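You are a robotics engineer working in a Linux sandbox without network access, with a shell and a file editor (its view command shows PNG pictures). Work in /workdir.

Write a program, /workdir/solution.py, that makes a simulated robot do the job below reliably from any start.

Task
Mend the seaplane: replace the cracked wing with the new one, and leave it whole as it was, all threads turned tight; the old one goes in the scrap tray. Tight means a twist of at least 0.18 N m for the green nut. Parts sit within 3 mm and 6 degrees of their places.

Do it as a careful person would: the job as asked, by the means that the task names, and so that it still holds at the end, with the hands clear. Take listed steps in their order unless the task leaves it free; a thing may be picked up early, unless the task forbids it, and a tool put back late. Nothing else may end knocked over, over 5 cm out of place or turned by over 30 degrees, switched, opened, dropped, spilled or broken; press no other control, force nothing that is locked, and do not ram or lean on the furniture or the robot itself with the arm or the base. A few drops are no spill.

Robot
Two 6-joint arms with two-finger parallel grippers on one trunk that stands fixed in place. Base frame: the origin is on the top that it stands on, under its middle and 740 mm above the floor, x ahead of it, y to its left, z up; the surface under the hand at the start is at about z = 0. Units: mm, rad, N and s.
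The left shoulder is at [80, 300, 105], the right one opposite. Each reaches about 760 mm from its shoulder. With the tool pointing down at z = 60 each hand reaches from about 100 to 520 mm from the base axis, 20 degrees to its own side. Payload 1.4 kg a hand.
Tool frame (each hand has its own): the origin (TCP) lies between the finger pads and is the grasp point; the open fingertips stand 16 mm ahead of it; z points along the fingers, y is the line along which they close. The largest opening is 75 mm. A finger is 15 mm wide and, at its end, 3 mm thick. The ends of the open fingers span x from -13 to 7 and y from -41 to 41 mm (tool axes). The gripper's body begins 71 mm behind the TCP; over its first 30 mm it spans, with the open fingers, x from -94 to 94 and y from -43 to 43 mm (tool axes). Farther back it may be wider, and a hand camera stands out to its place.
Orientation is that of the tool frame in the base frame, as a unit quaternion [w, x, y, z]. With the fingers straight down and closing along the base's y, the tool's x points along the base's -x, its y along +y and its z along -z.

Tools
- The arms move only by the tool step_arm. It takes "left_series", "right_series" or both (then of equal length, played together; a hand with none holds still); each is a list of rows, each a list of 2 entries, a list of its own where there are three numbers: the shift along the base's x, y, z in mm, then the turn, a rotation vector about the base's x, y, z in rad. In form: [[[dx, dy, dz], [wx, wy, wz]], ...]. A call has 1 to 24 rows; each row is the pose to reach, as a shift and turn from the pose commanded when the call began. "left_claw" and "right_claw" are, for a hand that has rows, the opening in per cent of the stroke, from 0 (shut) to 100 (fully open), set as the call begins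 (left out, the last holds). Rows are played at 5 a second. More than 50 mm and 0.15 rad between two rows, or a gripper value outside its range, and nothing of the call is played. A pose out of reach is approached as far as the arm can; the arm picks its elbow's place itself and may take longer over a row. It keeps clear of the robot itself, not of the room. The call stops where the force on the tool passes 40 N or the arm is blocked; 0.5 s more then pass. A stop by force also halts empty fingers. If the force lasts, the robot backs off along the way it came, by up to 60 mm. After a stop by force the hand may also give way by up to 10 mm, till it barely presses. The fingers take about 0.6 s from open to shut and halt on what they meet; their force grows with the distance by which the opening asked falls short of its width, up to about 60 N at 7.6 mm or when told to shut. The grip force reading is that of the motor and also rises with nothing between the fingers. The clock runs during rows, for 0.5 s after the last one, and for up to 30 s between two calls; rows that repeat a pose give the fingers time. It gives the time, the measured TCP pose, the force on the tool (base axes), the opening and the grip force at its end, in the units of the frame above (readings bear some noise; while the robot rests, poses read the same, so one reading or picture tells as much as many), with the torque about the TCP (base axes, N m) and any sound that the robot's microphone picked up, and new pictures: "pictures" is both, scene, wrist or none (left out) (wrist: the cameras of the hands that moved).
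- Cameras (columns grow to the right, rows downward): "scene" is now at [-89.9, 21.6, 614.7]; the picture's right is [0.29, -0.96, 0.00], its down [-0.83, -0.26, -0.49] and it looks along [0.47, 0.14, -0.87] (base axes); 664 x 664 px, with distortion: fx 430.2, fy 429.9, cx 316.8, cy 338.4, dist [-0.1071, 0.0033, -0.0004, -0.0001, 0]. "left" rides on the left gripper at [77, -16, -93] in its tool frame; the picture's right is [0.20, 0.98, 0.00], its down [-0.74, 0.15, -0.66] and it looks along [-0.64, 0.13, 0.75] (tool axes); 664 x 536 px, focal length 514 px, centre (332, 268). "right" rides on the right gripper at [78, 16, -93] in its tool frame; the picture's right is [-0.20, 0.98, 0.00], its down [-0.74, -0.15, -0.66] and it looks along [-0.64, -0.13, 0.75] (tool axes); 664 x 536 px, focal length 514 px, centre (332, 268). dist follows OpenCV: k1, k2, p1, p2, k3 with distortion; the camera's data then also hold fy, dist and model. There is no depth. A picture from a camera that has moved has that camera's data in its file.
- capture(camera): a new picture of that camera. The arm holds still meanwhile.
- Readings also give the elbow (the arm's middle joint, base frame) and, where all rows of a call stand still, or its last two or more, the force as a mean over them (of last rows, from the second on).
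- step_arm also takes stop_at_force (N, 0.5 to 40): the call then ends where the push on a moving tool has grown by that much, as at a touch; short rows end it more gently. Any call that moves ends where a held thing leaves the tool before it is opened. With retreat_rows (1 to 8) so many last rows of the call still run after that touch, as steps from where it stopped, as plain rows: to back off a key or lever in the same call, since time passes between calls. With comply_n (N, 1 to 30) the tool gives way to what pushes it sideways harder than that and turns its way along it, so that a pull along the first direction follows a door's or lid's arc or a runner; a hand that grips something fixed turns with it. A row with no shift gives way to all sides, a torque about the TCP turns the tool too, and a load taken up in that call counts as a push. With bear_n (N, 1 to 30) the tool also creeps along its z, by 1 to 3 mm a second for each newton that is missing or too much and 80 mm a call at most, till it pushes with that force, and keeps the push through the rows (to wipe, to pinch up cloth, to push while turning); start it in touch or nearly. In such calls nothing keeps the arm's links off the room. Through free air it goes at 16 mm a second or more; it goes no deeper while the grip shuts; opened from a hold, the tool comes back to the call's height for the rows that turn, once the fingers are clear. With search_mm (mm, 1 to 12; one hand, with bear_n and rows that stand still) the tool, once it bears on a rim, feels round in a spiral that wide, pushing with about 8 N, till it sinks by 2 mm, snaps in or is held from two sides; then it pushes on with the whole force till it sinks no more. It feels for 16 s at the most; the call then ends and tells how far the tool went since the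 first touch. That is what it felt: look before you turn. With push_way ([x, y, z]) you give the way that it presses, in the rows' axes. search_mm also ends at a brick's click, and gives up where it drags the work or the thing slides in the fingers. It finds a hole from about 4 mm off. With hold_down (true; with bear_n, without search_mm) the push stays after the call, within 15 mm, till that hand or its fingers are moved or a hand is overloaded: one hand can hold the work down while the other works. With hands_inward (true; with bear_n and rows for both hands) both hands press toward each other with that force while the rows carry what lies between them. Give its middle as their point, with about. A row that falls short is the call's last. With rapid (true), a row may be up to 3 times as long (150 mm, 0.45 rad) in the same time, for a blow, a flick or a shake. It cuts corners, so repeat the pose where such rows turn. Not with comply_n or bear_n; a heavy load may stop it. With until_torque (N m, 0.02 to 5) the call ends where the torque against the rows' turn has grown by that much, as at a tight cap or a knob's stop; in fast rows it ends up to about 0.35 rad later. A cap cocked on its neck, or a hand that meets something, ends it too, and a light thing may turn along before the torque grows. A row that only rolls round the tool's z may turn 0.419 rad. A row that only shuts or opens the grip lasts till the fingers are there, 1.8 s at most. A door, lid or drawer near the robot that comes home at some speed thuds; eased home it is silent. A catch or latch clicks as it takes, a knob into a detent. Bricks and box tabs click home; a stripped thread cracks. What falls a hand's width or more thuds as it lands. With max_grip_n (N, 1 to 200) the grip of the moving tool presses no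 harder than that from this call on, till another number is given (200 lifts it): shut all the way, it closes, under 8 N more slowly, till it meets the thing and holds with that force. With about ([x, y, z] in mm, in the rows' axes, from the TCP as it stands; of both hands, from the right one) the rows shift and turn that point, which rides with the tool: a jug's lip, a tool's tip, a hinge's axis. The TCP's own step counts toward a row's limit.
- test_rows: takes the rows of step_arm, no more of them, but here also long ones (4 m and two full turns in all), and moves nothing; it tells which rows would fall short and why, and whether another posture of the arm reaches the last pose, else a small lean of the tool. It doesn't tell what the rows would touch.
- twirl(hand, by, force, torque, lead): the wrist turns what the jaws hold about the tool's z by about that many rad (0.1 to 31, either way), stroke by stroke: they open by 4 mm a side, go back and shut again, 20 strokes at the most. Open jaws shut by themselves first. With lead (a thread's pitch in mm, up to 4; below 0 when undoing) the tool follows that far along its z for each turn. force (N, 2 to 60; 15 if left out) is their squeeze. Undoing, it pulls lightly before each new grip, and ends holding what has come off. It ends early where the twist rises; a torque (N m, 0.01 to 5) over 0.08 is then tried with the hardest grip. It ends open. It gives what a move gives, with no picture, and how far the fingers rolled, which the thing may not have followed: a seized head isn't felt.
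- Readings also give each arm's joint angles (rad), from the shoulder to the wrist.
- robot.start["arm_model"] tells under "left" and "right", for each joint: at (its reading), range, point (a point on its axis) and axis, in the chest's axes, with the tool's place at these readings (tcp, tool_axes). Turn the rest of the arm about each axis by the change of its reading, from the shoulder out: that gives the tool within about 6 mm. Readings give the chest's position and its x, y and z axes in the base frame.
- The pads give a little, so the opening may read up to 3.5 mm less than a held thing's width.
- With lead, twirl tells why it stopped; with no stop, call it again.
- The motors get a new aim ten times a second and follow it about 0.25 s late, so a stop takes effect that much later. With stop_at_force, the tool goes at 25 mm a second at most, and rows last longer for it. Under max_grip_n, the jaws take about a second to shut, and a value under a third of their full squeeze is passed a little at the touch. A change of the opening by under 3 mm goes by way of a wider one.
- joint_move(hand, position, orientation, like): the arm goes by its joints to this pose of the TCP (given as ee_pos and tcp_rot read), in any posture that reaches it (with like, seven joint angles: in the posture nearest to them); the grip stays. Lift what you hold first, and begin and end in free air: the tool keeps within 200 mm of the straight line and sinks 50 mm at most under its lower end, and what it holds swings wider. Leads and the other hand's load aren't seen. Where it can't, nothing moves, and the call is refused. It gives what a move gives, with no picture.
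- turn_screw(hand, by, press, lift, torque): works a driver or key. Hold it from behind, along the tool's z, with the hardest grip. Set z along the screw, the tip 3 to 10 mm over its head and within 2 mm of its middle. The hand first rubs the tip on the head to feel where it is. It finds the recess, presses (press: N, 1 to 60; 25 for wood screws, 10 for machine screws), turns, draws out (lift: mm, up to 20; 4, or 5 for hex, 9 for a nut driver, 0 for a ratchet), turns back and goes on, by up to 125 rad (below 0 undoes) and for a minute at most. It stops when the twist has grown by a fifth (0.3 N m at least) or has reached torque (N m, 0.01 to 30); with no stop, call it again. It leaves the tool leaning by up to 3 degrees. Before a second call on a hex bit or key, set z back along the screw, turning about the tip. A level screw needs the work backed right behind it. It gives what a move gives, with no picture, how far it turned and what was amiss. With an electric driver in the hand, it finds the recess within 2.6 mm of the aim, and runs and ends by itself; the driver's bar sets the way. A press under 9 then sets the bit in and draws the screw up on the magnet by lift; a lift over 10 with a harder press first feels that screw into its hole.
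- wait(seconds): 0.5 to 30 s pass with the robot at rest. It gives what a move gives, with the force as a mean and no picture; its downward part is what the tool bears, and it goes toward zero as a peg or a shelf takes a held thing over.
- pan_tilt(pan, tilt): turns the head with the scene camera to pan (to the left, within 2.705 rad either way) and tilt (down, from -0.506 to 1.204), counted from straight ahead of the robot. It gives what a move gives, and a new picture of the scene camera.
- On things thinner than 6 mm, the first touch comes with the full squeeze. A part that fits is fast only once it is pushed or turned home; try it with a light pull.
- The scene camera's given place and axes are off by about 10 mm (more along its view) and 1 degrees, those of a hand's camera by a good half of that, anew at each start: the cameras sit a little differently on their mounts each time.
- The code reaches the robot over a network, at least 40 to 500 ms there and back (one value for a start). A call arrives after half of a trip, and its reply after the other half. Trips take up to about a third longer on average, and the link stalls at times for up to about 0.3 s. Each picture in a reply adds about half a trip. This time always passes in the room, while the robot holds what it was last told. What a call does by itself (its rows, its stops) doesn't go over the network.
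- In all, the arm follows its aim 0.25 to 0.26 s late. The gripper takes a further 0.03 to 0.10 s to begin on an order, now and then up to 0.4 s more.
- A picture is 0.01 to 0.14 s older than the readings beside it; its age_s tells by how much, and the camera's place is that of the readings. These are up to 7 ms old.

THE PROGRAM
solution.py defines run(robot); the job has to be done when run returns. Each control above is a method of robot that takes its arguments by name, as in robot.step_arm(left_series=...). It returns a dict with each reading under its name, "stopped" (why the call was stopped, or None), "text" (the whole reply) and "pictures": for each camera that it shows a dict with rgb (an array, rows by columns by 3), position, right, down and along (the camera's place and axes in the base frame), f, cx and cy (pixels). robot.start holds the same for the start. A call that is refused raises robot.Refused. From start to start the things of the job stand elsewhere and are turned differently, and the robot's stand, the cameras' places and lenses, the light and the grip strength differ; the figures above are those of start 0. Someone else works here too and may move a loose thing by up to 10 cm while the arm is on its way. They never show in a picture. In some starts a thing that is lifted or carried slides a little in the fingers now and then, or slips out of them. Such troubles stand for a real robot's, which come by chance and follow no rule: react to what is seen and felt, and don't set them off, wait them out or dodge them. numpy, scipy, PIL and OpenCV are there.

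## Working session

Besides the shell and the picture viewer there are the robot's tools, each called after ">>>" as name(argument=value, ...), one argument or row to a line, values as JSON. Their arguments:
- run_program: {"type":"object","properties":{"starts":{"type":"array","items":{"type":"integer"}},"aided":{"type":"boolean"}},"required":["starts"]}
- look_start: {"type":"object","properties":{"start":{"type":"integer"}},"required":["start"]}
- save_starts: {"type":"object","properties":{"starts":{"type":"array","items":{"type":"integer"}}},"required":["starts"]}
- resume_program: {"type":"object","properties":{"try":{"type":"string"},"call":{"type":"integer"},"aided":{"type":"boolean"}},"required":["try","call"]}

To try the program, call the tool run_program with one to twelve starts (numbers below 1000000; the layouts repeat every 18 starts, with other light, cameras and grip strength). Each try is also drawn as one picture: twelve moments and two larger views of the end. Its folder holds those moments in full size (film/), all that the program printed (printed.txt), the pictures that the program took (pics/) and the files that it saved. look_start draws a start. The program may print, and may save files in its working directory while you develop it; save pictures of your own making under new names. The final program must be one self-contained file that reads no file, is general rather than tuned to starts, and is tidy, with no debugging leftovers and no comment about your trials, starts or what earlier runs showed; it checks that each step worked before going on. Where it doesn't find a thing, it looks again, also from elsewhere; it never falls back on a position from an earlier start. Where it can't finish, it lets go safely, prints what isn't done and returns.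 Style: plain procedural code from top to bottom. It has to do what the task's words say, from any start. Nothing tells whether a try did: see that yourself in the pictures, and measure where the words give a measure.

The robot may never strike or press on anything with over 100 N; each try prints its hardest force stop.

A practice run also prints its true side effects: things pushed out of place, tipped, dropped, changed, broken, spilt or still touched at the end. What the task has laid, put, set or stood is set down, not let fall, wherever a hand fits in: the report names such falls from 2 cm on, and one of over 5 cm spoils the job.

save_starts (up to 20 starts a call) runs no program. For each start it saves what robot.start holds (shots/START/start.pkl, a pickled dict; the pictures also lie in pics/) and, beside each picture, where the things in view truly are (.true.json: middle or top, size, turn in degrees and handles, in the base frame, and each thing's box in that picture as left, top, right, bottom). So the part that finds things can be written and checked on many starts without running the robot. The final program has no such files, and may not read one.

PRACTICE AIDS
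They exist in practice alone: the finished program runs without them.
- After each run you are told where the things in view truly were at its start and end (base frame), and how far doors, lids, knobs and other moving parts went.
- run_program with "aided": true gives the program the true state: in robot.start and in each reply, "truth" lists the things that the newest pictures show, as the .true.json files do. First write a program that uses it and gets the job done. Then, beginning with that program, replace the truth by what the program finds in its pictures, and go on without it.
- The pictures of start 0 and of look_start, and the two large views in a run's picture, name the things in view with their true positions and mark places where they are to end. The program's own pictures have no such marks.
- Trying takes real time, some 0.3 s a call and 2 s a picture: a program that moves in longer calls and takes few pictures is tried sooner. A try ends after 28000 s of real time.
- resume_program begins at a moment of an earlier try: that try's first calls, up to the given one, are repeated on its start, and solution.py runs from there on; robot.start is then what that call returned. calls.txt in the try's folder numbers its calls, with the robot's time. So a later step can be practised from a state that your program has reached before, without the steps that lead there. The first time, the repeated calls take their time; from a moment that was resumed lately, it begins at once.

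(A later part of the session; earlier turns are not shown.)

```bash
cd /workdir && sed -n 1381,1820p solution.py
```

```text
    if free < -1 or min(spare(hand, T), spare(hand, raised(hand, top, 0))) < 2.5 * DEG:
        return np.inf
    doubt = max(0.0, -apply(pose, SHAPES[name]['points'])[:, 2].min()) + 2 * (tilt_of(pose) > 8 * DEG)
    points, need = hand_points(gape(name))
    if clearance(hand, up(T, doubt), points, need, [name]) < -1:
        return np.inf
    room = min(clearance(hand, over(up(T, doubt), height), points, need, [name]) for height in (6, 20, 35, 50))
    if min(room, clearance(hand, up(T, doubt) @ at(y=inv(hold)[1, 3]), *hand_points(span(name)), [name])) < -1:
        return np.inf
    inward = -SIDE[hand] * motor_angles(hand, T)[0] / DEG
    return (3 * max(0.0, 9 - free) + 3 * max(0.0, 6 - room) + 0.5 * max(0.0, inward - 60)
            + 0.03 * np.linalg.norm(T[:3, 3] - foot(hand)))


def room_round(name, pose):
    """The distance of a part at this pose from the nearest other thing."""
    return distance(apply(pose, shape_points(SHAPES[name])), [name]).min()


def can_be_taken(name, ways):
    """Whether a hand gets at a loose part in one of these ways, and nothing stands over it."""
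    rooms = [room_round(name, up(job.pose[name], height)) for height in range(0, 50, 7)]
    return min(rooms) > min(rooms[0], 0) - 3 and choose_grip(name, [], ways) is not None


def choose_grip(name, goals, ways):
    """The best of the ways, as (hand, hold), to bring a part from where it is to one of some poses, or None."""
    best, least = None, np.inf
    for cost, hand, hold in ways:
        total = cost + strain(hand, name, job.pose[name], hold) if cost < least else np.inf
        if total < least:
            total += min((strain(hand, name, goal, hold) for goal in goals), default=0)
            if total < least:
                best, least = (hand, hold), total
    return best


def from_rim(points):
    """How far points lie inside the bare part of the table."""
    cells = np.clip((points[..., :2] - [AREA[0], AREA[2]]) / CELL, 0, np.array(job.room.shape[::-1]) - 1).astype(int)
    return job.room[cells[..., 1], cells[..., 0]]


def free_spots(name):
    """Poses on bare table where a part may lie, clear of the work on the plane; the nearest first."""
    corners = shape_points(SHAPES[name])
    corners = corners[corners[:, 2] < 0][::2]
    grid = np.array(list(product(np.arange(110, 560, 20), np.arange(-540, 550, 20), [height_of(name)])))
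    spots = []
    for yaw in np.arange(0, 360, 30) * DEG:
        points = grid[:, None] + corners @ rz(yaw).T
        free = from_rim(points).min(1) > 18
        for plane, (along, radius) in product((job.pose['body'], job.home), ((0, 135), (110, 90))):
            free &= np.linalg.norm(points[..., :2] - apply(plane, [0, along, 0])[:2], axis=2).min(1) > radius
        spots += [at(*place, yaw) for place in grid[free]]
    return sorted(spots, key=lambda spot: np.linalg.norm(spot[:2, 3] - job.pose['body'][:2, 3]))


def choose_spot(hand, name, hold, takers=()):
    """A free spot near the plane where this hand can lay a part down, and one of the takers can grip it."""
    points, need = hand_points(OPEN)
    best, least = None, np.inf
    for spot in free_spots(name):
        cost, T = 0.1 * np.linalg.norm(spot[:2, 3] - job.pose['body'][:2, 3]), spot @ hold
        if cost > least:
            break
        if spare(hand, up(T, 60)) < 8 * DEG or np.linalg.norm(T[:2, 3] - foot(hand)[:2]) < 190:
            continue
        local = apply(inv(job.pose['body']) @ T, points)
        room = room_round(name, spot)
        if room < 18 or (np.hypot(local[:, 0], local[:, 1]) < 160)[local[:, 2] < 160].any():
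            continue
        swing, *_, wrist = motor_angles(hand, T) / DEG
        cost += (2 * max(0.0, 36 - room) + 0.05 * abs(wrist - job.arm[hand].angles[5] / DEG)
                 + 0.5 * max(0.0, -SIDE[hand] * swing - 45) + 0.5 * max(0.0, abs(spot[1, 3]) - 470)
                 + 0.5 * max(0.0, outreach(spot) - 400) + 60 * sum(gap(spot, bad)[0] < 80 for bad in job.shunned))
        if cost < least:
            cost += strain(hand, name, up(spot, NEARLY_DOWN), hold)
            cost += 2 * max(0.0, 30 - clearance(hand, up(T, 130), points, need, [name]))
        if cost < least:
            cost += min((strain(taker, name, spot, way) for _, taker, way in takers), default=0)
        if cost < least:
            best, least = spot, cost
    if best is None:
        raise Stuck(f'there is no free spot for the {name}')
    return best


def look_at(hand, name, doubt):
    """Note from a new picture where a part is; gives how far off its noted pose was."""
    before, view = job.pose[name], hand_view(hand)
    if not (follow_plane(view, doubt) if name in job.on_plane else sight_part(view, name, doubt)):
        raise Lost(name)
    far, angle = gap(before, job.pose[name])
    off = far + 40 * (tilt_of(inv(before) @ job.pose[name]) if name in NUTS else angle)
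    if off > 16 and name not in job.on_plane:
        raise Lost(name)
    return off


def close_on(hand, name, force=40):
    """Shut the jaws; tells whether they hold the part squarely."""
    arm = job.arm[hand]
    set_jaws(hand, 0, touching=True, max_grip_n=force)
    arm.grip = inv(where(hand)) @ job.pose[name]
    arm.grip[1, 3] = 0
    arm.span = span(name)
    return -4.0 < arm.width - arm.span < 1.5


def release(hand, width, strained=False):
    """Open the fingers, after easing off if the arm was pressing or pulling."""
    job.arm[hand].load = None
    if strained:
        glide(hand, where(hand), 4.0, touching=True)
    set_jaws(hand, width)


def let_go(hand, name, rise):
    """Open the jaws and lift the hand; a finger that lies under the part is drawn out first."""
    under = abs(where(hand)[2, 1]) > 0.5
    release(hand, job.arm[hand].width + 7 if under else gape(name), gap(where(hand), aimed(hand))[0] > 4.5)
    if under:
        glide(hand, where(hand) @ at(z=-30), 4.0)
    back_off(hand, rise)


def shun(ways, hand, hold):
    """The ways to hold a part, with those like this one set back."""
    return sorted(((cost + 40 * (other == hand and np.less(gap(way, hold), (25, 1)).all()), other, way)
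                   for cost, other, way in ways), key=lambda way: way[0])


def anywhere():
    """The goals of a part that has no set place to go to."""
    return []


def grasp(name, goals, ways):
    """Grip a part so that it can be brought to one of goals(). Gives the hand, or None if no grip will do."""
    near = max(15, height_of(name) - tip_height(name) + 5)
    for _ in range(5):
        choice = choose_grip(name, goals(), ways)
        if choice is None:
            return None
        hand, hold = choice
        high = STUD_TOP + 12 - job.pose[name][2, 3] - tip_height(name) if name in job.on_plane else 50
        travel(hand, raised(hand, over(job.pose[name] @ hold, near), high - near), gape(name), look=True)
        if look_at(hand, name, 7) > 12:
            continue
        glide(hand, over(job.pose[name] @ hold, near), 10.0, look=True)
        if look_at(hand, name, 3) < 4:
            T = job.pose[name] @ hold
            glide(hand, T, 4.0)
            settle(hand, T, 1.0, 3)
            if gap(where(hand), T)[0] < 3 and close_on(hand, name):
                return hand
            set_jaws(hand, gape(name))
            glide(hand, over(T, near), 6.0)
            ways = shun(ways, hand, hold)
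        back_off(hand, high - near)
    raise Stuck(f'the {name} could not be gripped')


def take(name, goals, ways):
    """Grip a part for one of the goals and lift it free. Gives the hand, or None if no grip will do."""
    for _ in range(4):
        hand = grasp(name, goals, ways)
        if hand is None or lift_free(hand, name, way_out(job.pose[name], name)):
            return hand
        let_go(hand, name, 40)
    raise Stuck(f'the {name} does not come free')


def plane_hangs(hand):
    """Whether a new picture shows the plane drawn up from the table."""
    plane = sight_plane(hand_view(hand), 5, 0.03)
    return plane is not None and (tilt_of(plane.pose) > 1.5 * DEG or plane.pose[2, 3] > 3)


def lift_free(hand, name, rise):
    """Lift a gripped part straight up; if it sticks to something, set it back. Tells whether the part is free."""
    arm, pose, on_plane = job.arm[hand], job.pose[name], job.on_plane
    start, arm.load = pose @ inv(arm.grip), name
    job.on_plane = [part for part in on_plane if part != name]
    for height in np.linspace(9, rise, 1 + int(np.ceil((rise - 9) / (18 if name in on_plane else 50)))):
        glide(hand, raised(hand, start, height), 4.0 if name in on_plane else 8.0, touching=True)
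        if where(hand)[2, 3] < start[2, 3] + height - 5.5:
            break
    else:
        if name not in NUTS or pose[2, 3] < SEATED - 3 or not plane_hangs(hand):
            return True
    glide(hand, start, 3.0, touching=True)
    arm.load, job.pose[name], job.on_plane = None, pose, on_plane
    return False


def check_grip(hand, view):
    """Note from a picture how the part sits in the fingers now; it may have slid between their pads."""
    arm = job.arm[hand]
    name, hiding, across = arm.load, others([arm.load]), np.abs(inv(arm.grip)[:3, 1])
    best, worth = None, -1
    for doubt, x, z, tilt in [(3, 0, 0, 0), *product([6], (0, -8, 8), (0, -8, 8), (0, -0.13, 0.13))]:
        guess = where(hand) @ frame(ry(tilt), (x, 0, z)) @ arm.grip
        spread = np.r_[doubt - (doubt - 0.7) * across, (0.04 if name in NUTS else 0.02) + doubt * 0.012 * across]
        found = fit(view, [(SHAPES[name], at())], guess, spread, hiding, reach_for(view, guess[:3, 3], 3))
        if found.count * found.share > worth:
            best, worth = found, 1.1 * found.count * found.share
        if best.share > 0.7:
            break
    if best.share > 0.55:
        job.pose[name], arm.grip = best.pose, inv(where(hand)) @ best.pose
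    return best.share > 0.55


def lower(hand, goal, heights):
    """Bring the held part down over its goal through these heights, until it is blocked; tells whether it is down."""
    grip = job.arm[hand].grip
    T = goal @ inv(grip)
    for height in heights:
        drop = aimed(hand)[2, 3] - T[2, 3] - height
        stopped = glide(hand, raised(hand, T, height), max(2.0, drop / 4), touching=True)
        above = (where(hand) @ grip)[2, 3] - goal[2, 3]
        if stopped or above > max(height, 0) + 4:
            break
    return above < NEARLY_DOWN


def lay_down(hand, spot, posture=at()):
    """Set the held part down in this posture at a level spot and let go; tells whether it lies there."""
    arm, goal = job.arm[hand], spot @ posture
    name = arm.load
    if not get_to(hand, up(goal, 45) @ inv(arm.grip), None):
        return False
    check_grip(hand, hand_view(hand))
    if not lower(hand, goal, (30, 18, 6, -2)):
        back_off(hand, 45)
        return False
    job.pose[name] = spot
    let_go(hand, name, 35)
    look_at(hand, name, 4)
    return True


def line_up(hand, place, gap_below):
    """Hold the part just over the studs' tips, in line with them; gives its goal, or None."""
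    arm = job.arm[hand]
    name = arm.load
    high = STUD_TOP + height_of(name) - place[2, 3]
    travel(hand, raised(hand, job.pose['body'] @ place @ inv(arm.grip), high + gap_below + 3), look=True)
    for _ in range(5):
        view = hand_view(hand)
        before = job.pose['body'] @ place @ inv(arm.grip)
        if not check_grip(hand, view):
            return None
        if not follow_plane(view):
            refind_plane(name)
            return None
        T = job.pose['body'] @ place @ inv(arm.grip)
        far, angle = gap(before, T)
        if spare(hand, T) < 0 or spare(hand, raised(hand, T, high + gap_below)) < 0:
            return None
        if far > 10:
            travel(hand, raised(hand, T, high + gap_below + 3))
        else:
            settle(hand, raised(hand, T, high + gap_below), 0.8, 4)
        if far < 1.5 and angle < 2 * DEG:
            return job.pose['body'] @ place
    return None


def slide_on(hand, place):
    """Lower the held part over the two studs and let go; tells whether it went down."""
    arm = job.arm[hand]
    name = arm.load
    high = STUD_TOP + height_of(name) - place[2, 3]
    for aside in ((0, 0), (0, 0), (1.5, 0), (-1.5, 0), (0, 1.5), (0, -1.5)):
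        goal = line_up(hand, place, 6)
        if goal is None:
            continue
        heights = [high + 3.5, high + 1, high - 2, high - 6, *np.arange(high - 13, 5, -13), 2, -2]
        if lower(hand, goal @ at(*aside), heights):
            job.pose[name] = goal
            job.on_plane.append(name)
            let_go(hand, name, 30)
            return True
        glide(hand, raised(hand, goal @ inv(arm.grip), high + 9), 5.0)
    return False


def recover(name):
    """Lift the hands clear, and find the plane and a lost part again."""
    for hand, arm in job.arm.items():
        if not arm.parked:
            release(hand, max(arm.width, gape(name)))
            back_off(hand, 40)
    last = job.pose.pop(name) if name in job.pose and name not in job.on_plane else job.pose.get(name)
    near_studs = last is None or np.linalg.norm(last[:2, 3] - job.pose['body'][:2, 3]) < 70
    refind_plane(name)
    if name in job.on_plane:
        job.on_plane.remove(name)
        del job.pose[name]
    if not (near_studs and find_on_studs(name)):
        locate(name, [] if last is None else [last])
        if last is not None:
            job.pose[name] = nearest_turn(name, job.pose[name], last)
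        x, y, z = (inv(job.pose['body'] @ PLACES[name]) @ job.pose[name])[:3, 3]
        if name in NUTS and np.hypot(x, y) < 4 and z > -3:
            job.pose[name] = job.pose['body'] @ seat(name)
            job.on_plane.append(name)


def top_part():
    return max((name for name in job.on_plane if name not in NUTS), key=lambda name: PLACES[name][2, 3])


def slide_plane(goal):
    """Slide the plane over the table to a pose, holding it by its topmost part."""
    name = top_part()
    hand = grasp(name, lambda: [goal @ seat(name)], grips(name))
    if hand is None:
        raise Stuck('the seaplane is out of reach')
    T = goal @ seat(name) @ inv(job.arm[hand].grip)
    glide(hand, T, 4.0, touching=True)
    glide(hand, at(*np.clip((T - where(hand))[:2, 3], -16, 16)) @ T, 4.0, touching=True)
    put_plane(where(hand) @ job.arm[hand].grip @ inv(job.pose[name]) @ job.pose['body'])
    release(hand, gape(name), strained=True)
    back_off(hand, 35)
    look_at(hand, name, 7)


def room_for(name):
    """The nearest pose to which the plane can be slid so that a hand gets at a part beside it, or None."""
    def uncovers(pose):
        put_plane(pose)
        free = can_be_taken(name, plain)
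        put_plane(here)
        return free

    def room(pose):
        return distance(apply(pose, points), job.on_plane).min()

    here, handle, plain = job.pose['body'], top_part(), [way for way in grips(name) if way[0] < 40]
    points = np.vstack([apply(PLACES[part], SHAPES[part]['points'][::3]) for part in job.on_plane])
    least, rides = min(10, room(here) - 2), apply(job.pose[name], SHAPES[name]['points'])[:, 2].min() > 40
    if handle == 'body' or rides or not uncovers(at(1000) @ here):
        return None
    moves = product((35, 60, 90, 120, 150), (0, -20, 20, -40, 40, -60, 60), np.arange(0, 360, 30) * DEG)
    for far, yaw, way in sorted(moves, key=lambda move: move[0] + 1.5 * abs(move[1])):
        goal = at(far * np.cos(way), far * np.sin(way)) @ here @ at(yaw=yaw * DEG)
        if (all(room(blend(here, goal, share)) > least for share in np.linspace(1, 0.1, 10))
                and uncovers(blend(here, goal, 0.7)) and uncovers(goal)
                and choose_grip(handle, [goal @ seat(handle)], grips(handle))):
            return goal
    return None


def nudge(name):
    """Push a part toward open room in easy reach with the shut fingertips; tells whether a hand could do that."""
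    pose, far = job.pose[name], 30 + 0.6 * SHAPES[name]['boxes'][0, 1]
    ways = [rz(yaw_of(pose) + k * 15 * DEG)[:, 0] for k in range(24)]
    rooms = np.minimum([[room_round(name, at(*way * by) @ pose) for by in np.linspace(0, far, 6)] for way in ways], 40)
    awkward = np.array([max(0.0, abs(outreach(at(*way * far) @ pose) - 310) - 100) for way in ways])
    for k in np.argsort(3 * awkward - rooms.sum(1)):
        if rooms[k].min() < min(rooms[k, 0], 10) - 3 or awkward[k] > max(40, awkward.mean()):
            continue
        eye = pose[:3, 3] - 200 * ways[k]
        behind = eye + (cast([(SHAPES[name], at(*-eye) @ pose)], ways[k][None])[0][0] - 13) * ways[k]
        for lean, yaw, hand in product((0, 12, -12, 24, 36), range(0, 360, 30), HANDS):
            T = at(*behind, yaw * DEG) @ tip_pose(lean * DEG, -2)
            end = at(*ways[k] * (far + 13)) @ T
            stations = [(up(T, 20), ()), (up(T, 45), ()), (T, ()), (blend(T, end, 0.5), [name]), (end, [name]),
                        (up(end, 35), [name])]
            if all(spare(hand, X) > 4 * DEG and clearance(hand, X, *hand_points(0), but) > 0 for X, but in stations):
                set_jaws(hand, 0)
                travel(hand, up(T, 45))
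                if not glide(hand, T, 6.0):
                    glide(hand, end, 4.0)
                back_off(hand, 35)
                return True
    return False


def fetch_out(name, rather_push):
    """Free a part that lies hemmed in: push it, or slide the plane away from it for a while."""
    stood, aside = job.pose['body'], room_for(name)
    if (aside is None or rather_push) and nudge(name):
        raise Lost(name)
    if aside is not None:
        slide_plane(aside)
    put_aside(take_for(name, anywhere, grips(name)))
    if aside is not None:
        slide_plane(stood)


def keep_trying(name, done, attempt):
    """Repeat an attempt on a part until its aim is reached; a part that is lost or has fallen over is seen to."""
    lost, stuck, setbacks, fetches = name not in job.pose, False, 0, 0
    for _ in range(14):
        try:
            for hand in HANDS:
                if stuck and job.arm[hand].load:
                    put_aside(hand)
            if lost or stuck:
                recover(name)
            lost = stuck = False
            if done():
                return
            if name not in job.on_plane and not can_be_taken(name, grips(name)):
                fetches += 1
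                fetch_out(name, rather_push=fetches % 2 == 0)
            elif fallen(name):
                put_aside(take_for(name, anywhere, grips(name)))
            else:
                attempt()
        except Lost:
            lost, stuck = True, False
        except Stuck:
            stuck, setbacks = True, setbacks + 1
            if setbacks == 3:
                raise
    if lost or stuck or not done():
        raise Stuck(f'the work on the {name} did not succeed')


def tipping_posture(name):
    """The pose, relative to lying flat, in which a fallen part is set on an edge so that it tips upright."""
    (lie, half), roll, height = lying_frame(name), 55 * DEG, height_of(name)
    yaw = -yaw_of(frame(rx(90 * DEG)) @ inv(lie))
    return at(z=half * np.cos(roll) + height * np.sin(roll) - height, yaw=yaw) @ frame(rx(roll)) @ inv(lie)


def put_aside(hand, takers=()):
    """Lay the held part flat on a free spot of the table."""
    arm = job.arm[hand]
    name = arm.load
    posture = tipping_posture(name) if abs(arm.grip[1, 2]) > 0.7 else at()
    for _ in range(3):
        note_bare_table(scene_view(0.6 * SIDE[hand]))
        spot = choose_spot(hand, name, posture @ inv(arm.grip), takers)
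```

```bash
cd /workdir && sed -n 1821,2250p solution.py
```

```text
        if lay_down(hand, spot, posture):
            return
        job.shunned.append(spot)
    raise Stuck(f'the {name} could not be laid down')


def lies_free(name):
    """Whether a part lies flat on the table, clear of the plane and of the tray."""
    pose = job.pose[name]
    return (name not in job.on_plane and tilt_of(pose) < 8 * DEG and pose[2, 3] < height_of(name) + 7
            and np.linalg.norm(pose[:2, 3] - job.pose['body'][:2, 3]) > 135 and not in_tray(name))


def take_off(name):
    """Take a part off the plane and lay it on the table."""
    def attempt():
        if name in NUTS and name in job.on_plane:
            put_aside(unscrew(name))
        else:
            put_aside(take_for(name, anywhere, grips(name)))

    keep_trying(name, lambda: lies_free(name), attempt)


def take_for(name, goals, ways):
    """Take a part in one of these ways for one of the goals, first laying it elsewhere if need be."""
    hand = take(name, goals, ways)
    if hand is None:
        hand = take(name, anywhere, grips(name))
        if hand is not None:
            put_aside(hand, [(cost, taker, hold) for cost, taker, hold in ways
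                             if min((strain(taker, name, goal, hold) for goal in goals()), default=0) < np.inf][:12])
            hand = take(name, goals, ways)
    if hand is None:
        raise Stuck(f'the {name} is out of reach')
    return hand


def easiest(hand, goals):
    """The goal to which the hand brings its part most easily."""
    name, hold = job.arm[hand].load, inv(job.arm[hand].grip)
    return min(goals, key=lambda goal: (strain(hand, name, goal, hold), -spare(hand, goal @ hold)))


def in_tray(name):
    x, y, z = np.abs(apply(inv(job.pose['tray']) @ job.pose[name], shape_points(SHAPES[name]))).max(0)
    return x < 160 and y < 55 and z < 12 + 2 * height_of(name)


def scrap(name):
    """Lay a part in the tray."""
    def goals():
        return [job.pose['tray'] @ at(0, 0, 4 + height_of(name), yaw) for yaw in (0, np.pi)]

    def attempt():
        hand = take_for(name, goals, grips(name))
        if not lay_down(hand, easiest(hand, goals())):
            put_aside(hand)
        find_tray()

    find_tray()
    keep_trying(name, lambda: in_tray(name), attempt)


def put_on(name):
    """Bring a part to its place on the studs. After a miss, another way of holding it is preferred."""
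    missed = []

    def goals():
        return [job.pose['body'] @ PLACES[name] @ at(yaw=yaw) for yaw in (0, np.pi)[:1 + (name == 'new wing')]]

    def attempt():
        ways = grips(name)
        for hand, hold in missed:
            ways = shun(ways, hand, hold)
        hand = take_for(name, goals, ways)
        if not slide_on(hand, inv(job.pose['body']) @ easiest(hand, goals())):
            missed.append((hand, inv(job.arm[hand].grip)))
            put_aside(hand)
        elif not sight_on_studs(hand_view(hand), name):
            raise Lost(name)

    keep_trying(name, lambda: name in job.on_plane, attempt)


# ---------------------------------------------------------------- the nuts

PITCH = 2.0
PRESS = 13.0  # N; borne down on so hard, the plane turns on the table only at well over the twist asked
TIGHT = 0.25  # N m; the least reading that counts as tight, over the 0.18 asked because the reading is rough
UTMOST = 0.55  # N m; the reading at which to stop even though the plane stands fast


def nut_hold(nut, yaw, lean):
    """The tool on a nut, turned to this yaw about it."""
    return at(*nut[:3, 3], yaw) @ tip_pose(lean, tip_height(NUTS[0]))


def roll_range(hand, nut, lean):
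    """The least and greatest yaw of the longest turn that the arm can make about a nut."""
    yaws = np.arctan2(*(nut[:3, 3] - foot(hand))[1::-1]) + np.arange(-130, 131, 4) * DEG
    best, first = (yaws[0], yaws[0]), None
    for yaw in yaws:
        if spare(hand, nut_hold(nut, yaw, lean)) < 3 * DEG:
            first = None
        else:
            first = yaw if first is None else first
            best = max(best, (first, yaw), key=np.ptp)
    return best


def choose_turner(name):
    """The hand and lean that make the longest strokes on a nut at the top of its stud."""
    nut = level(job.pose['body'] @ PLACES[name], FREE + 2)

    def worth(choice):
        hand, lean = choice
        stroke = 60 * min(3, (np.ptp(roll_range(hand, nut, lean)) / DEG - 4) // 60)
        if np.ptp(roll_range(hand, up(nut, 8), lean)) < 70 * DEG:
            return -np.inf
        return stroke - 4.5 * abs(lean) / DEG - 0.1 * np.linalg.norm(nut[:3, 3] - foot(hand))

    return max(((hand, lean * DEG) for hand in HANDS for lean in (0, 4, 8, 12, 16, 20, 25)), key=worth)


def next_stroke(hand, nut, lean, way):
    """The yaw at which to grip a nut's flats for a turn this way, and how far the arm can then turn."""
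    low, high = roll_range(hand, up(nut, 1), lean)
    begin, end = (low, high) if way > 0 else (high, low)
    yaw = begin + way * (way * (yaw_of(nut) + 30 * DEG - begin) % (60 * DEG))
    return yaw, way * (end - yaw)


def roll_path(hand, name, goal, angle, step=0.14):
    """Motor angles that turn the tool about a nut's axis by this angle, so that it ends at the goal."""
    def turned(T, by):
        axis = at(*apply(T @ inv(goal), job.pose[name][:3, 3]))
        return axis @ at(yaw=by) @ inv(axis) @ T

    start, unturned = aimed(hand), turned(goal, -angle)
    return [motor_angles(hand, turned(blend(start, unturned, share), angle * share))
            for share in np.linspace(0, 1, int(abs(angle) / step) + 2)[1:]]


def look_at_nut(hand, name):
    if not sight_on_studs(hand_view(hand), name):
        raise Lost(name)


def reach_nut(hand, name, lean, way):
    """Bring the open fingers down round a nut that is on its stud."""
    for _ in range(4):
        before = job.pose[name]
        T = nut_hold(before, next_stroke(hand, before, lean, way)[0], lean)
        travel(hand, raised(hand, T, FREE + 22 - before[2, 3]), gape(name), look=True)
        look_at_nut(hand, name)
        if gap(before, job.pose[name])[0] < 8:
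            if not glide(hand, frame(T[:3, :3], T[:3, 3] + job.pose[name][:3, 3] - before[:3, 3]), 6.0):
                return
            back_off(hand, 26)
    raise Lost(name)


def grip_nut(hand, name, lean, way, force=25):
    """Turn the open fingers back round a nut and shut them on its flats; gives how far they can turn it."""
    def roll_back(look):
        yaw, ahead = next_stroke(hand, job.pose[name], lean, way)
        T = nut_hold(job.pose[name], yaw, lean)
        angle = motor_angles(hand, T)[5] - job.arm[hand].aim[5]
        angle += wrap(yaw_of(T) - yaw_of(aimed(hand)) - angle)
        if look or abs(angle) > 5 * DEG:
            path = roll_path(hand, name, T, angle, 0.25)
            play_rows(hand, path + path[-1:] * 2, gape(name), look=look, rapid=True)
        return T, ahead

    for _ in range(3):
        roll_back(True)
        look_at_nut(hand, name)
        T, ahead = roll_back(False)
        settle(hand, T, 1.0, 3)
        if close_on(hand, name, force):
            return ahead
        set_jaws(hand, gape(name))
    raise Lost(name)


def turn_nut(hand, name, angle, press=0.0):
    """Turn the gripped nut along its thread, and meanwhile draw the plane back toward where it stood."""
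    nut = job.pose[name]
    homeward = (job.home @ PLACES[name])[:2, 3] - nut[:2, 3]
    homeward *= min(1.0, 4.0 / max(np.linalg.norm(homeward), 0.1)) * abs(angle) / np.pi * (not press)
    z = np.clip(nut[2, 3] + PITCH * angle / (2 * np.pi), SEATED, FREE)
    job.pose[name] = at(*(nut[:2, 3] + homeward), z, yaw_of(nut) + angle)
    T = up(job.pose[name] @ inv(job.arm[hand].grip), -press)
    play_rows(hand, roll_path(hand, name, T, angle), touching=True)


def bear_down(hand, name, lean, way):
    """Grip a nut hard and press on it, so that the plane stands fast; gives how far the arm can turn it."""
    ahead = grip_nut(hand, name, lean, way, force=200)
    T = job.pose[name] @ inv(job.arm[hand].grip)
    play_rows(hand, [pressing(hand, T, PRESS * share) for share in (0.25, 0.5, 0.75)], touching=True)
    return ahead


def loosen(hand, name, lean):
    """Give a nut that may be tight its first, short stroke."""
    ahead = bear_down(hand, name, lean, 1)
    poses = [job.pose[name] @ at(yaw=turned) for turned in np.linspace(0, min(ahead, 60 * DEG), 13)]
    play_rows(hand, [pressing(hand, pose @ inv(job.arm[hand].grip), PRESS) for pose in poses], touching=True)
    job.pose[name] = poses[-1]
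    release(hand, gape(name), strained=True)


def unscrew(name):
    """Turn a nut off its stud; gives the hand that then holds it."""
    hand, lean = choose_turner(name)
    reach_nut(hand, name, lean, 1)
    if job.pose[name][2, 3] < SEATED + 1.5:
        loosen(hand, name, lean)
    for _ in range(45):
        ahead = grip_nut(hand, name, lean, 1)
        left = (FREE - job.pose[name][2, 3]) / PITCH * 2 * np.pi
        turn_nut(hand, name, min(ahead, np.pi, max(left, 0) + 120 * DEG))
        if job.pose[name][2, 3] > FREE - 1.1 and lift_free(hand, name, 9):
            back_off(hand, 12)
            return hand
        release(hand, gape(name))
    raise Stuck(f'the {name} does not come off')


def start_thread(name):
    """Fetch a nut, set it on its stud and turn it until the thread holds it. Gives the hand and its lean."""
    hand, lean = choose_turner(name)
    arm, hold = job.arm[hand], at(yaw=90 * DEG) @ tip_pose(lean, tip_height(name))
    take_for(name, anywhere, [(0, hand, at(yaw=k * 60 * DEG) @ hold) for k in range(6)])
    for aside in ((0, 0), (0, 0), (1, 0), (-1, 0), (0, 1), (0, -1)):
        top = level(job.pose['body'] @ PLACES[name], FREE)
        yaw = roll_range(hand, up(top, 9), lean)[1] - 6 * DEG
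        place = inv(job.pose['body']) @ level(nut_hold(top, yaw, lean) @ arm.grip, FREE)
        place[:2, 3] = PLACES[name][:2, 3] + aside
        goal = line_up(hand, place, 4)
        if goal is None:
            continue
        lower(hand, goal, (-3,))
        job.pose[name] = goal
        turn_nut(hand, name, -min(np.pi, yaw - roll_range(hand, top, lean)[0]), press=3)
        T = where(hand)
        glide(hand, up(T, 5), 2.0, touching=True)
        if where(hand)[2, 3] < T[2, 3] + 2.5:
            job.on_plane.append(name)
            release(hand, gape(name), strained=True)
            return hand, lean
        back_off(hand, 10)
    put_aside(hand)
    raise Lost(name)


def twist_on_nut(hand):
    """The twist that the fingers put on the nut, by two reckonings of which the lesser counts (N m)."""
    force, moment = np.array(job.now[hand + '_force']), job.now[hand + '_moment'][2]
    return min(moment, moment + np.cross(where(hand)[:3, 0] * WRIST_TO_TCP[0] / 1000, force)[2])


def bear_and_turn(hand, name, lean):
    """Bear down on a nut and make one stroke in small steps; tells whether it has become tight."""
    arm, step = job.arm[hand], 9 * DEG
    ahead = bear_down(hand, name, lean, -1)
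    nut, yaws, twists, tight = job.pose[name], [], [], False
    for turned in np.arange(0, ahead, step):
        play_rows(hand, [pressing(hand, nut @ at(yaw=-turned) @ inv(arm.grip), PRESS)], touching=True, look=True)
        twists.append(twist_on_nut(hand))
        height = max(SEATED, nut[2, 3] - PITCH * turned / (2 * np.pi))
        job.pose[name] = held = level(where(hand) @ arm.grip, height)
        seen = follow_plane(hand_view(hand), 7, 0.01, [name])
        job.pose[name] = held
        yaws.append(yaw_of(job.pose['body']))
        dragged = wrap(yaws[-3:][0] - yaws[-1])
        tight = (dragged > 5 * DEG and max(twists[-2:]) > TIGHT) or min(twists[-2:]) > UTMOST
        if tight or not seen or dragged > 1.4 * step:
            break
    release(hand, gape(name), strained=True)
    return tight


def screw_on(name):
    """Bring a nut onto its stud, if it is not there, and turn it down until it all but touches the wing."""
    def is_down():
        return name in job.on_plane and job.pose[name][2, 3] < SEATED + 0.8

    def attempt():
        if name in job.on_plane:
            hand, lean = choose_turner(name)
            reach_nut(hand, name, lean, -1)
        else:
            hand, lean = start_thread(name)
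        for strokes in range(45):
            if is_down():
                break
            if strokes > 2 and job.pose[name][2, 3] > FREE - 1.0:
                put_aside(unscrew(name))
                return
            ahead = grip_nut(hand, name, lean, -1)
            left = (job.pose[name][2, 3] - SEATED - 0.5) / PITCH * 2 * np.pi
            turn_nut(hand, name, -np.clip(left, 0, min(ahead, np.pi)))
            release(hand, gape(name))
        back_off(hand, 30)

    keep_trying(name, is_down, attempt)


def straighten(ahead, within):
    """Slide the plane to where it stood, or turned `ahead` of that by what the tightening will turn it back."""
    name = 'yellow wing'

    def is_straight():
        far, angle = gap(job.pose['body'], job.home @ at(yaw=ahead))
        return name in job.on_plane and far < 25 and angle < within

    try:
        keep_trying(name, is_straight, lambda: slide_plane(job.home @ at(yaw=ahead)))
    except Stuck:
        put_on(name)


def tighten(name):
    """Turn a nut home until it is tight, and note how it then stands."""
    def attempt():
        screw_on(name)
        hand, lean = choose_turner(name)
        reach_nut(hand, name, lean, -1)
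        tight = any(bear_and_turn(hand, name, lean) for _ in range(5))
        back_off(hand, 30)
        look_at_nut(hand, name)
        if tight and job.pose[name][2, 3] < SEATED + 0.8:
            job.tight[name] = yaw_of(seat(name))

    keep_trying(name, lambda: name in job.tight, attempt)


def check_nuts():
    """Look whether each nut still stands as it did when it was tight, and if not tighten it again."""
    for name in NUTS:
        if not find_on_studs(name) or wrap(yaw_of(seat(name)) - job.tight[name], symmetry(name)) > 5 * DEG:
            del job.tight[name]
            tighten(name)


# ---------------------------------------------------------------- the job

def begin(robot):
    job.robot, job.scene_mount = robot, at()
    job.arm = {hand: SimpleNamespace(offsets=np.zeros(6), stand=at(), angles=np.zeros(6), ahead=np.zeros(6), width=OPEN,
                                     mount=usual_mount(hand), mount_by_fingers=usual_mount(hand),
                                     parked=True, load=None, grip=None, span=None) for hand in HANDS}
    job.pose, job.tight = {'robot': at(), 'left arm': at(*foot('left')), 'right arm': at(*foot('right'))}, {}
    job.on_plane = [name for name in PLACES if name != 'new wing']
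    job.bare, job.shunned, job.glimpses = np.uint8(0), [], deque(maxlen=3)
    take_in(dict(robot.start, pictures={}))
    for arm in job.arm.values():
        arm.aim = arm.angles


def take_apart(name):
    """Take a part off. One that falls where no hand gets at it is left until the wings are out of the way."""
    try:
        take_off(name)
    except Stuck:
        if name in job.on_plane or any(arm.load for arm in job.arm.values()):
            raise


def gather():
    for name in NUTS + ('yellow wing', 'cabin'):
        take_off(name)


def set_down_here(hand):
    """Lower the held part until it rests on something, and let go."""
    name = job.arm[hand].load
    pose = where(hand) @ job.arm[hand].grip
    height = apply(pose, shape_points(SHAPES[name]))[:, 2].min()
    lower(hand, up(pose, -height), [*np.arange(height - 6, 0, -6), -2])
    let_go(hand, name, 40)


def leave_safely():
    """Put down whatever is held and take the hands out of the way."""
    for hand, arm in job.arm.items():
        for way in (put_aside, set_down_here):
            with suppress(Exception):
                if arm.load:
                    way(hand)
        with suppress(Exception):
            if not arm.parked:
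                release(hand, arm.width + 20, strained=True)
                back_off(hand, 40)
                park(hand)


STEPS = [('find the things', survey),
         ('take off the first nut', take_apart, 'first nut'),
         ('take off the second nut', take_apart, 'second nut'),
         ('take off the yellow wing', take_apart, 'yellow wing'),
         ('take off the cabin', take_apart, 'cabin'),
         ('lay the cracked wing in the scrap tray', scrap, 'cracked wing'),
         ('have all parts at hand', gather),
         ('put on the new wing', put_on, 'new wing'),
         ('put on the cabin', put_on, 'cabin'),
         ('put on the yellow wing', put_on, 'yellow wing'),
         ('screw on the first nut', screw_on, 'first nut'),
         ('screw on the second nut', screw_on, 'second nut'),
         ('turn the seaplane back', straighten, 12 * DEG, 9 * DEG),
         ('tighten the first nut', tighten, 'first nut'),
         ('tighten the second nut', tighten, 'second nut'),
         ('set the seaplane straight', straighten, 0, 22 * DEG),
         ('check the nuts', check_nuts),
         ('fold the arms away', park_both)]


def run(robot):
    begin(robot)
    for k, (_, step, *what) in enumerate(STEPS):
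        try:
            step(*what)
        except Exception as trouble:
            print(f'Stopped: {trouble}. Not done: ' + '; '.join(words for words, *_ in STEPS[k:]) + '.')
            leave_safely()
            return
    print('The seaplane is mended: the new wing is on, both nuts are tight, the cracked wing is in the tray.')
```

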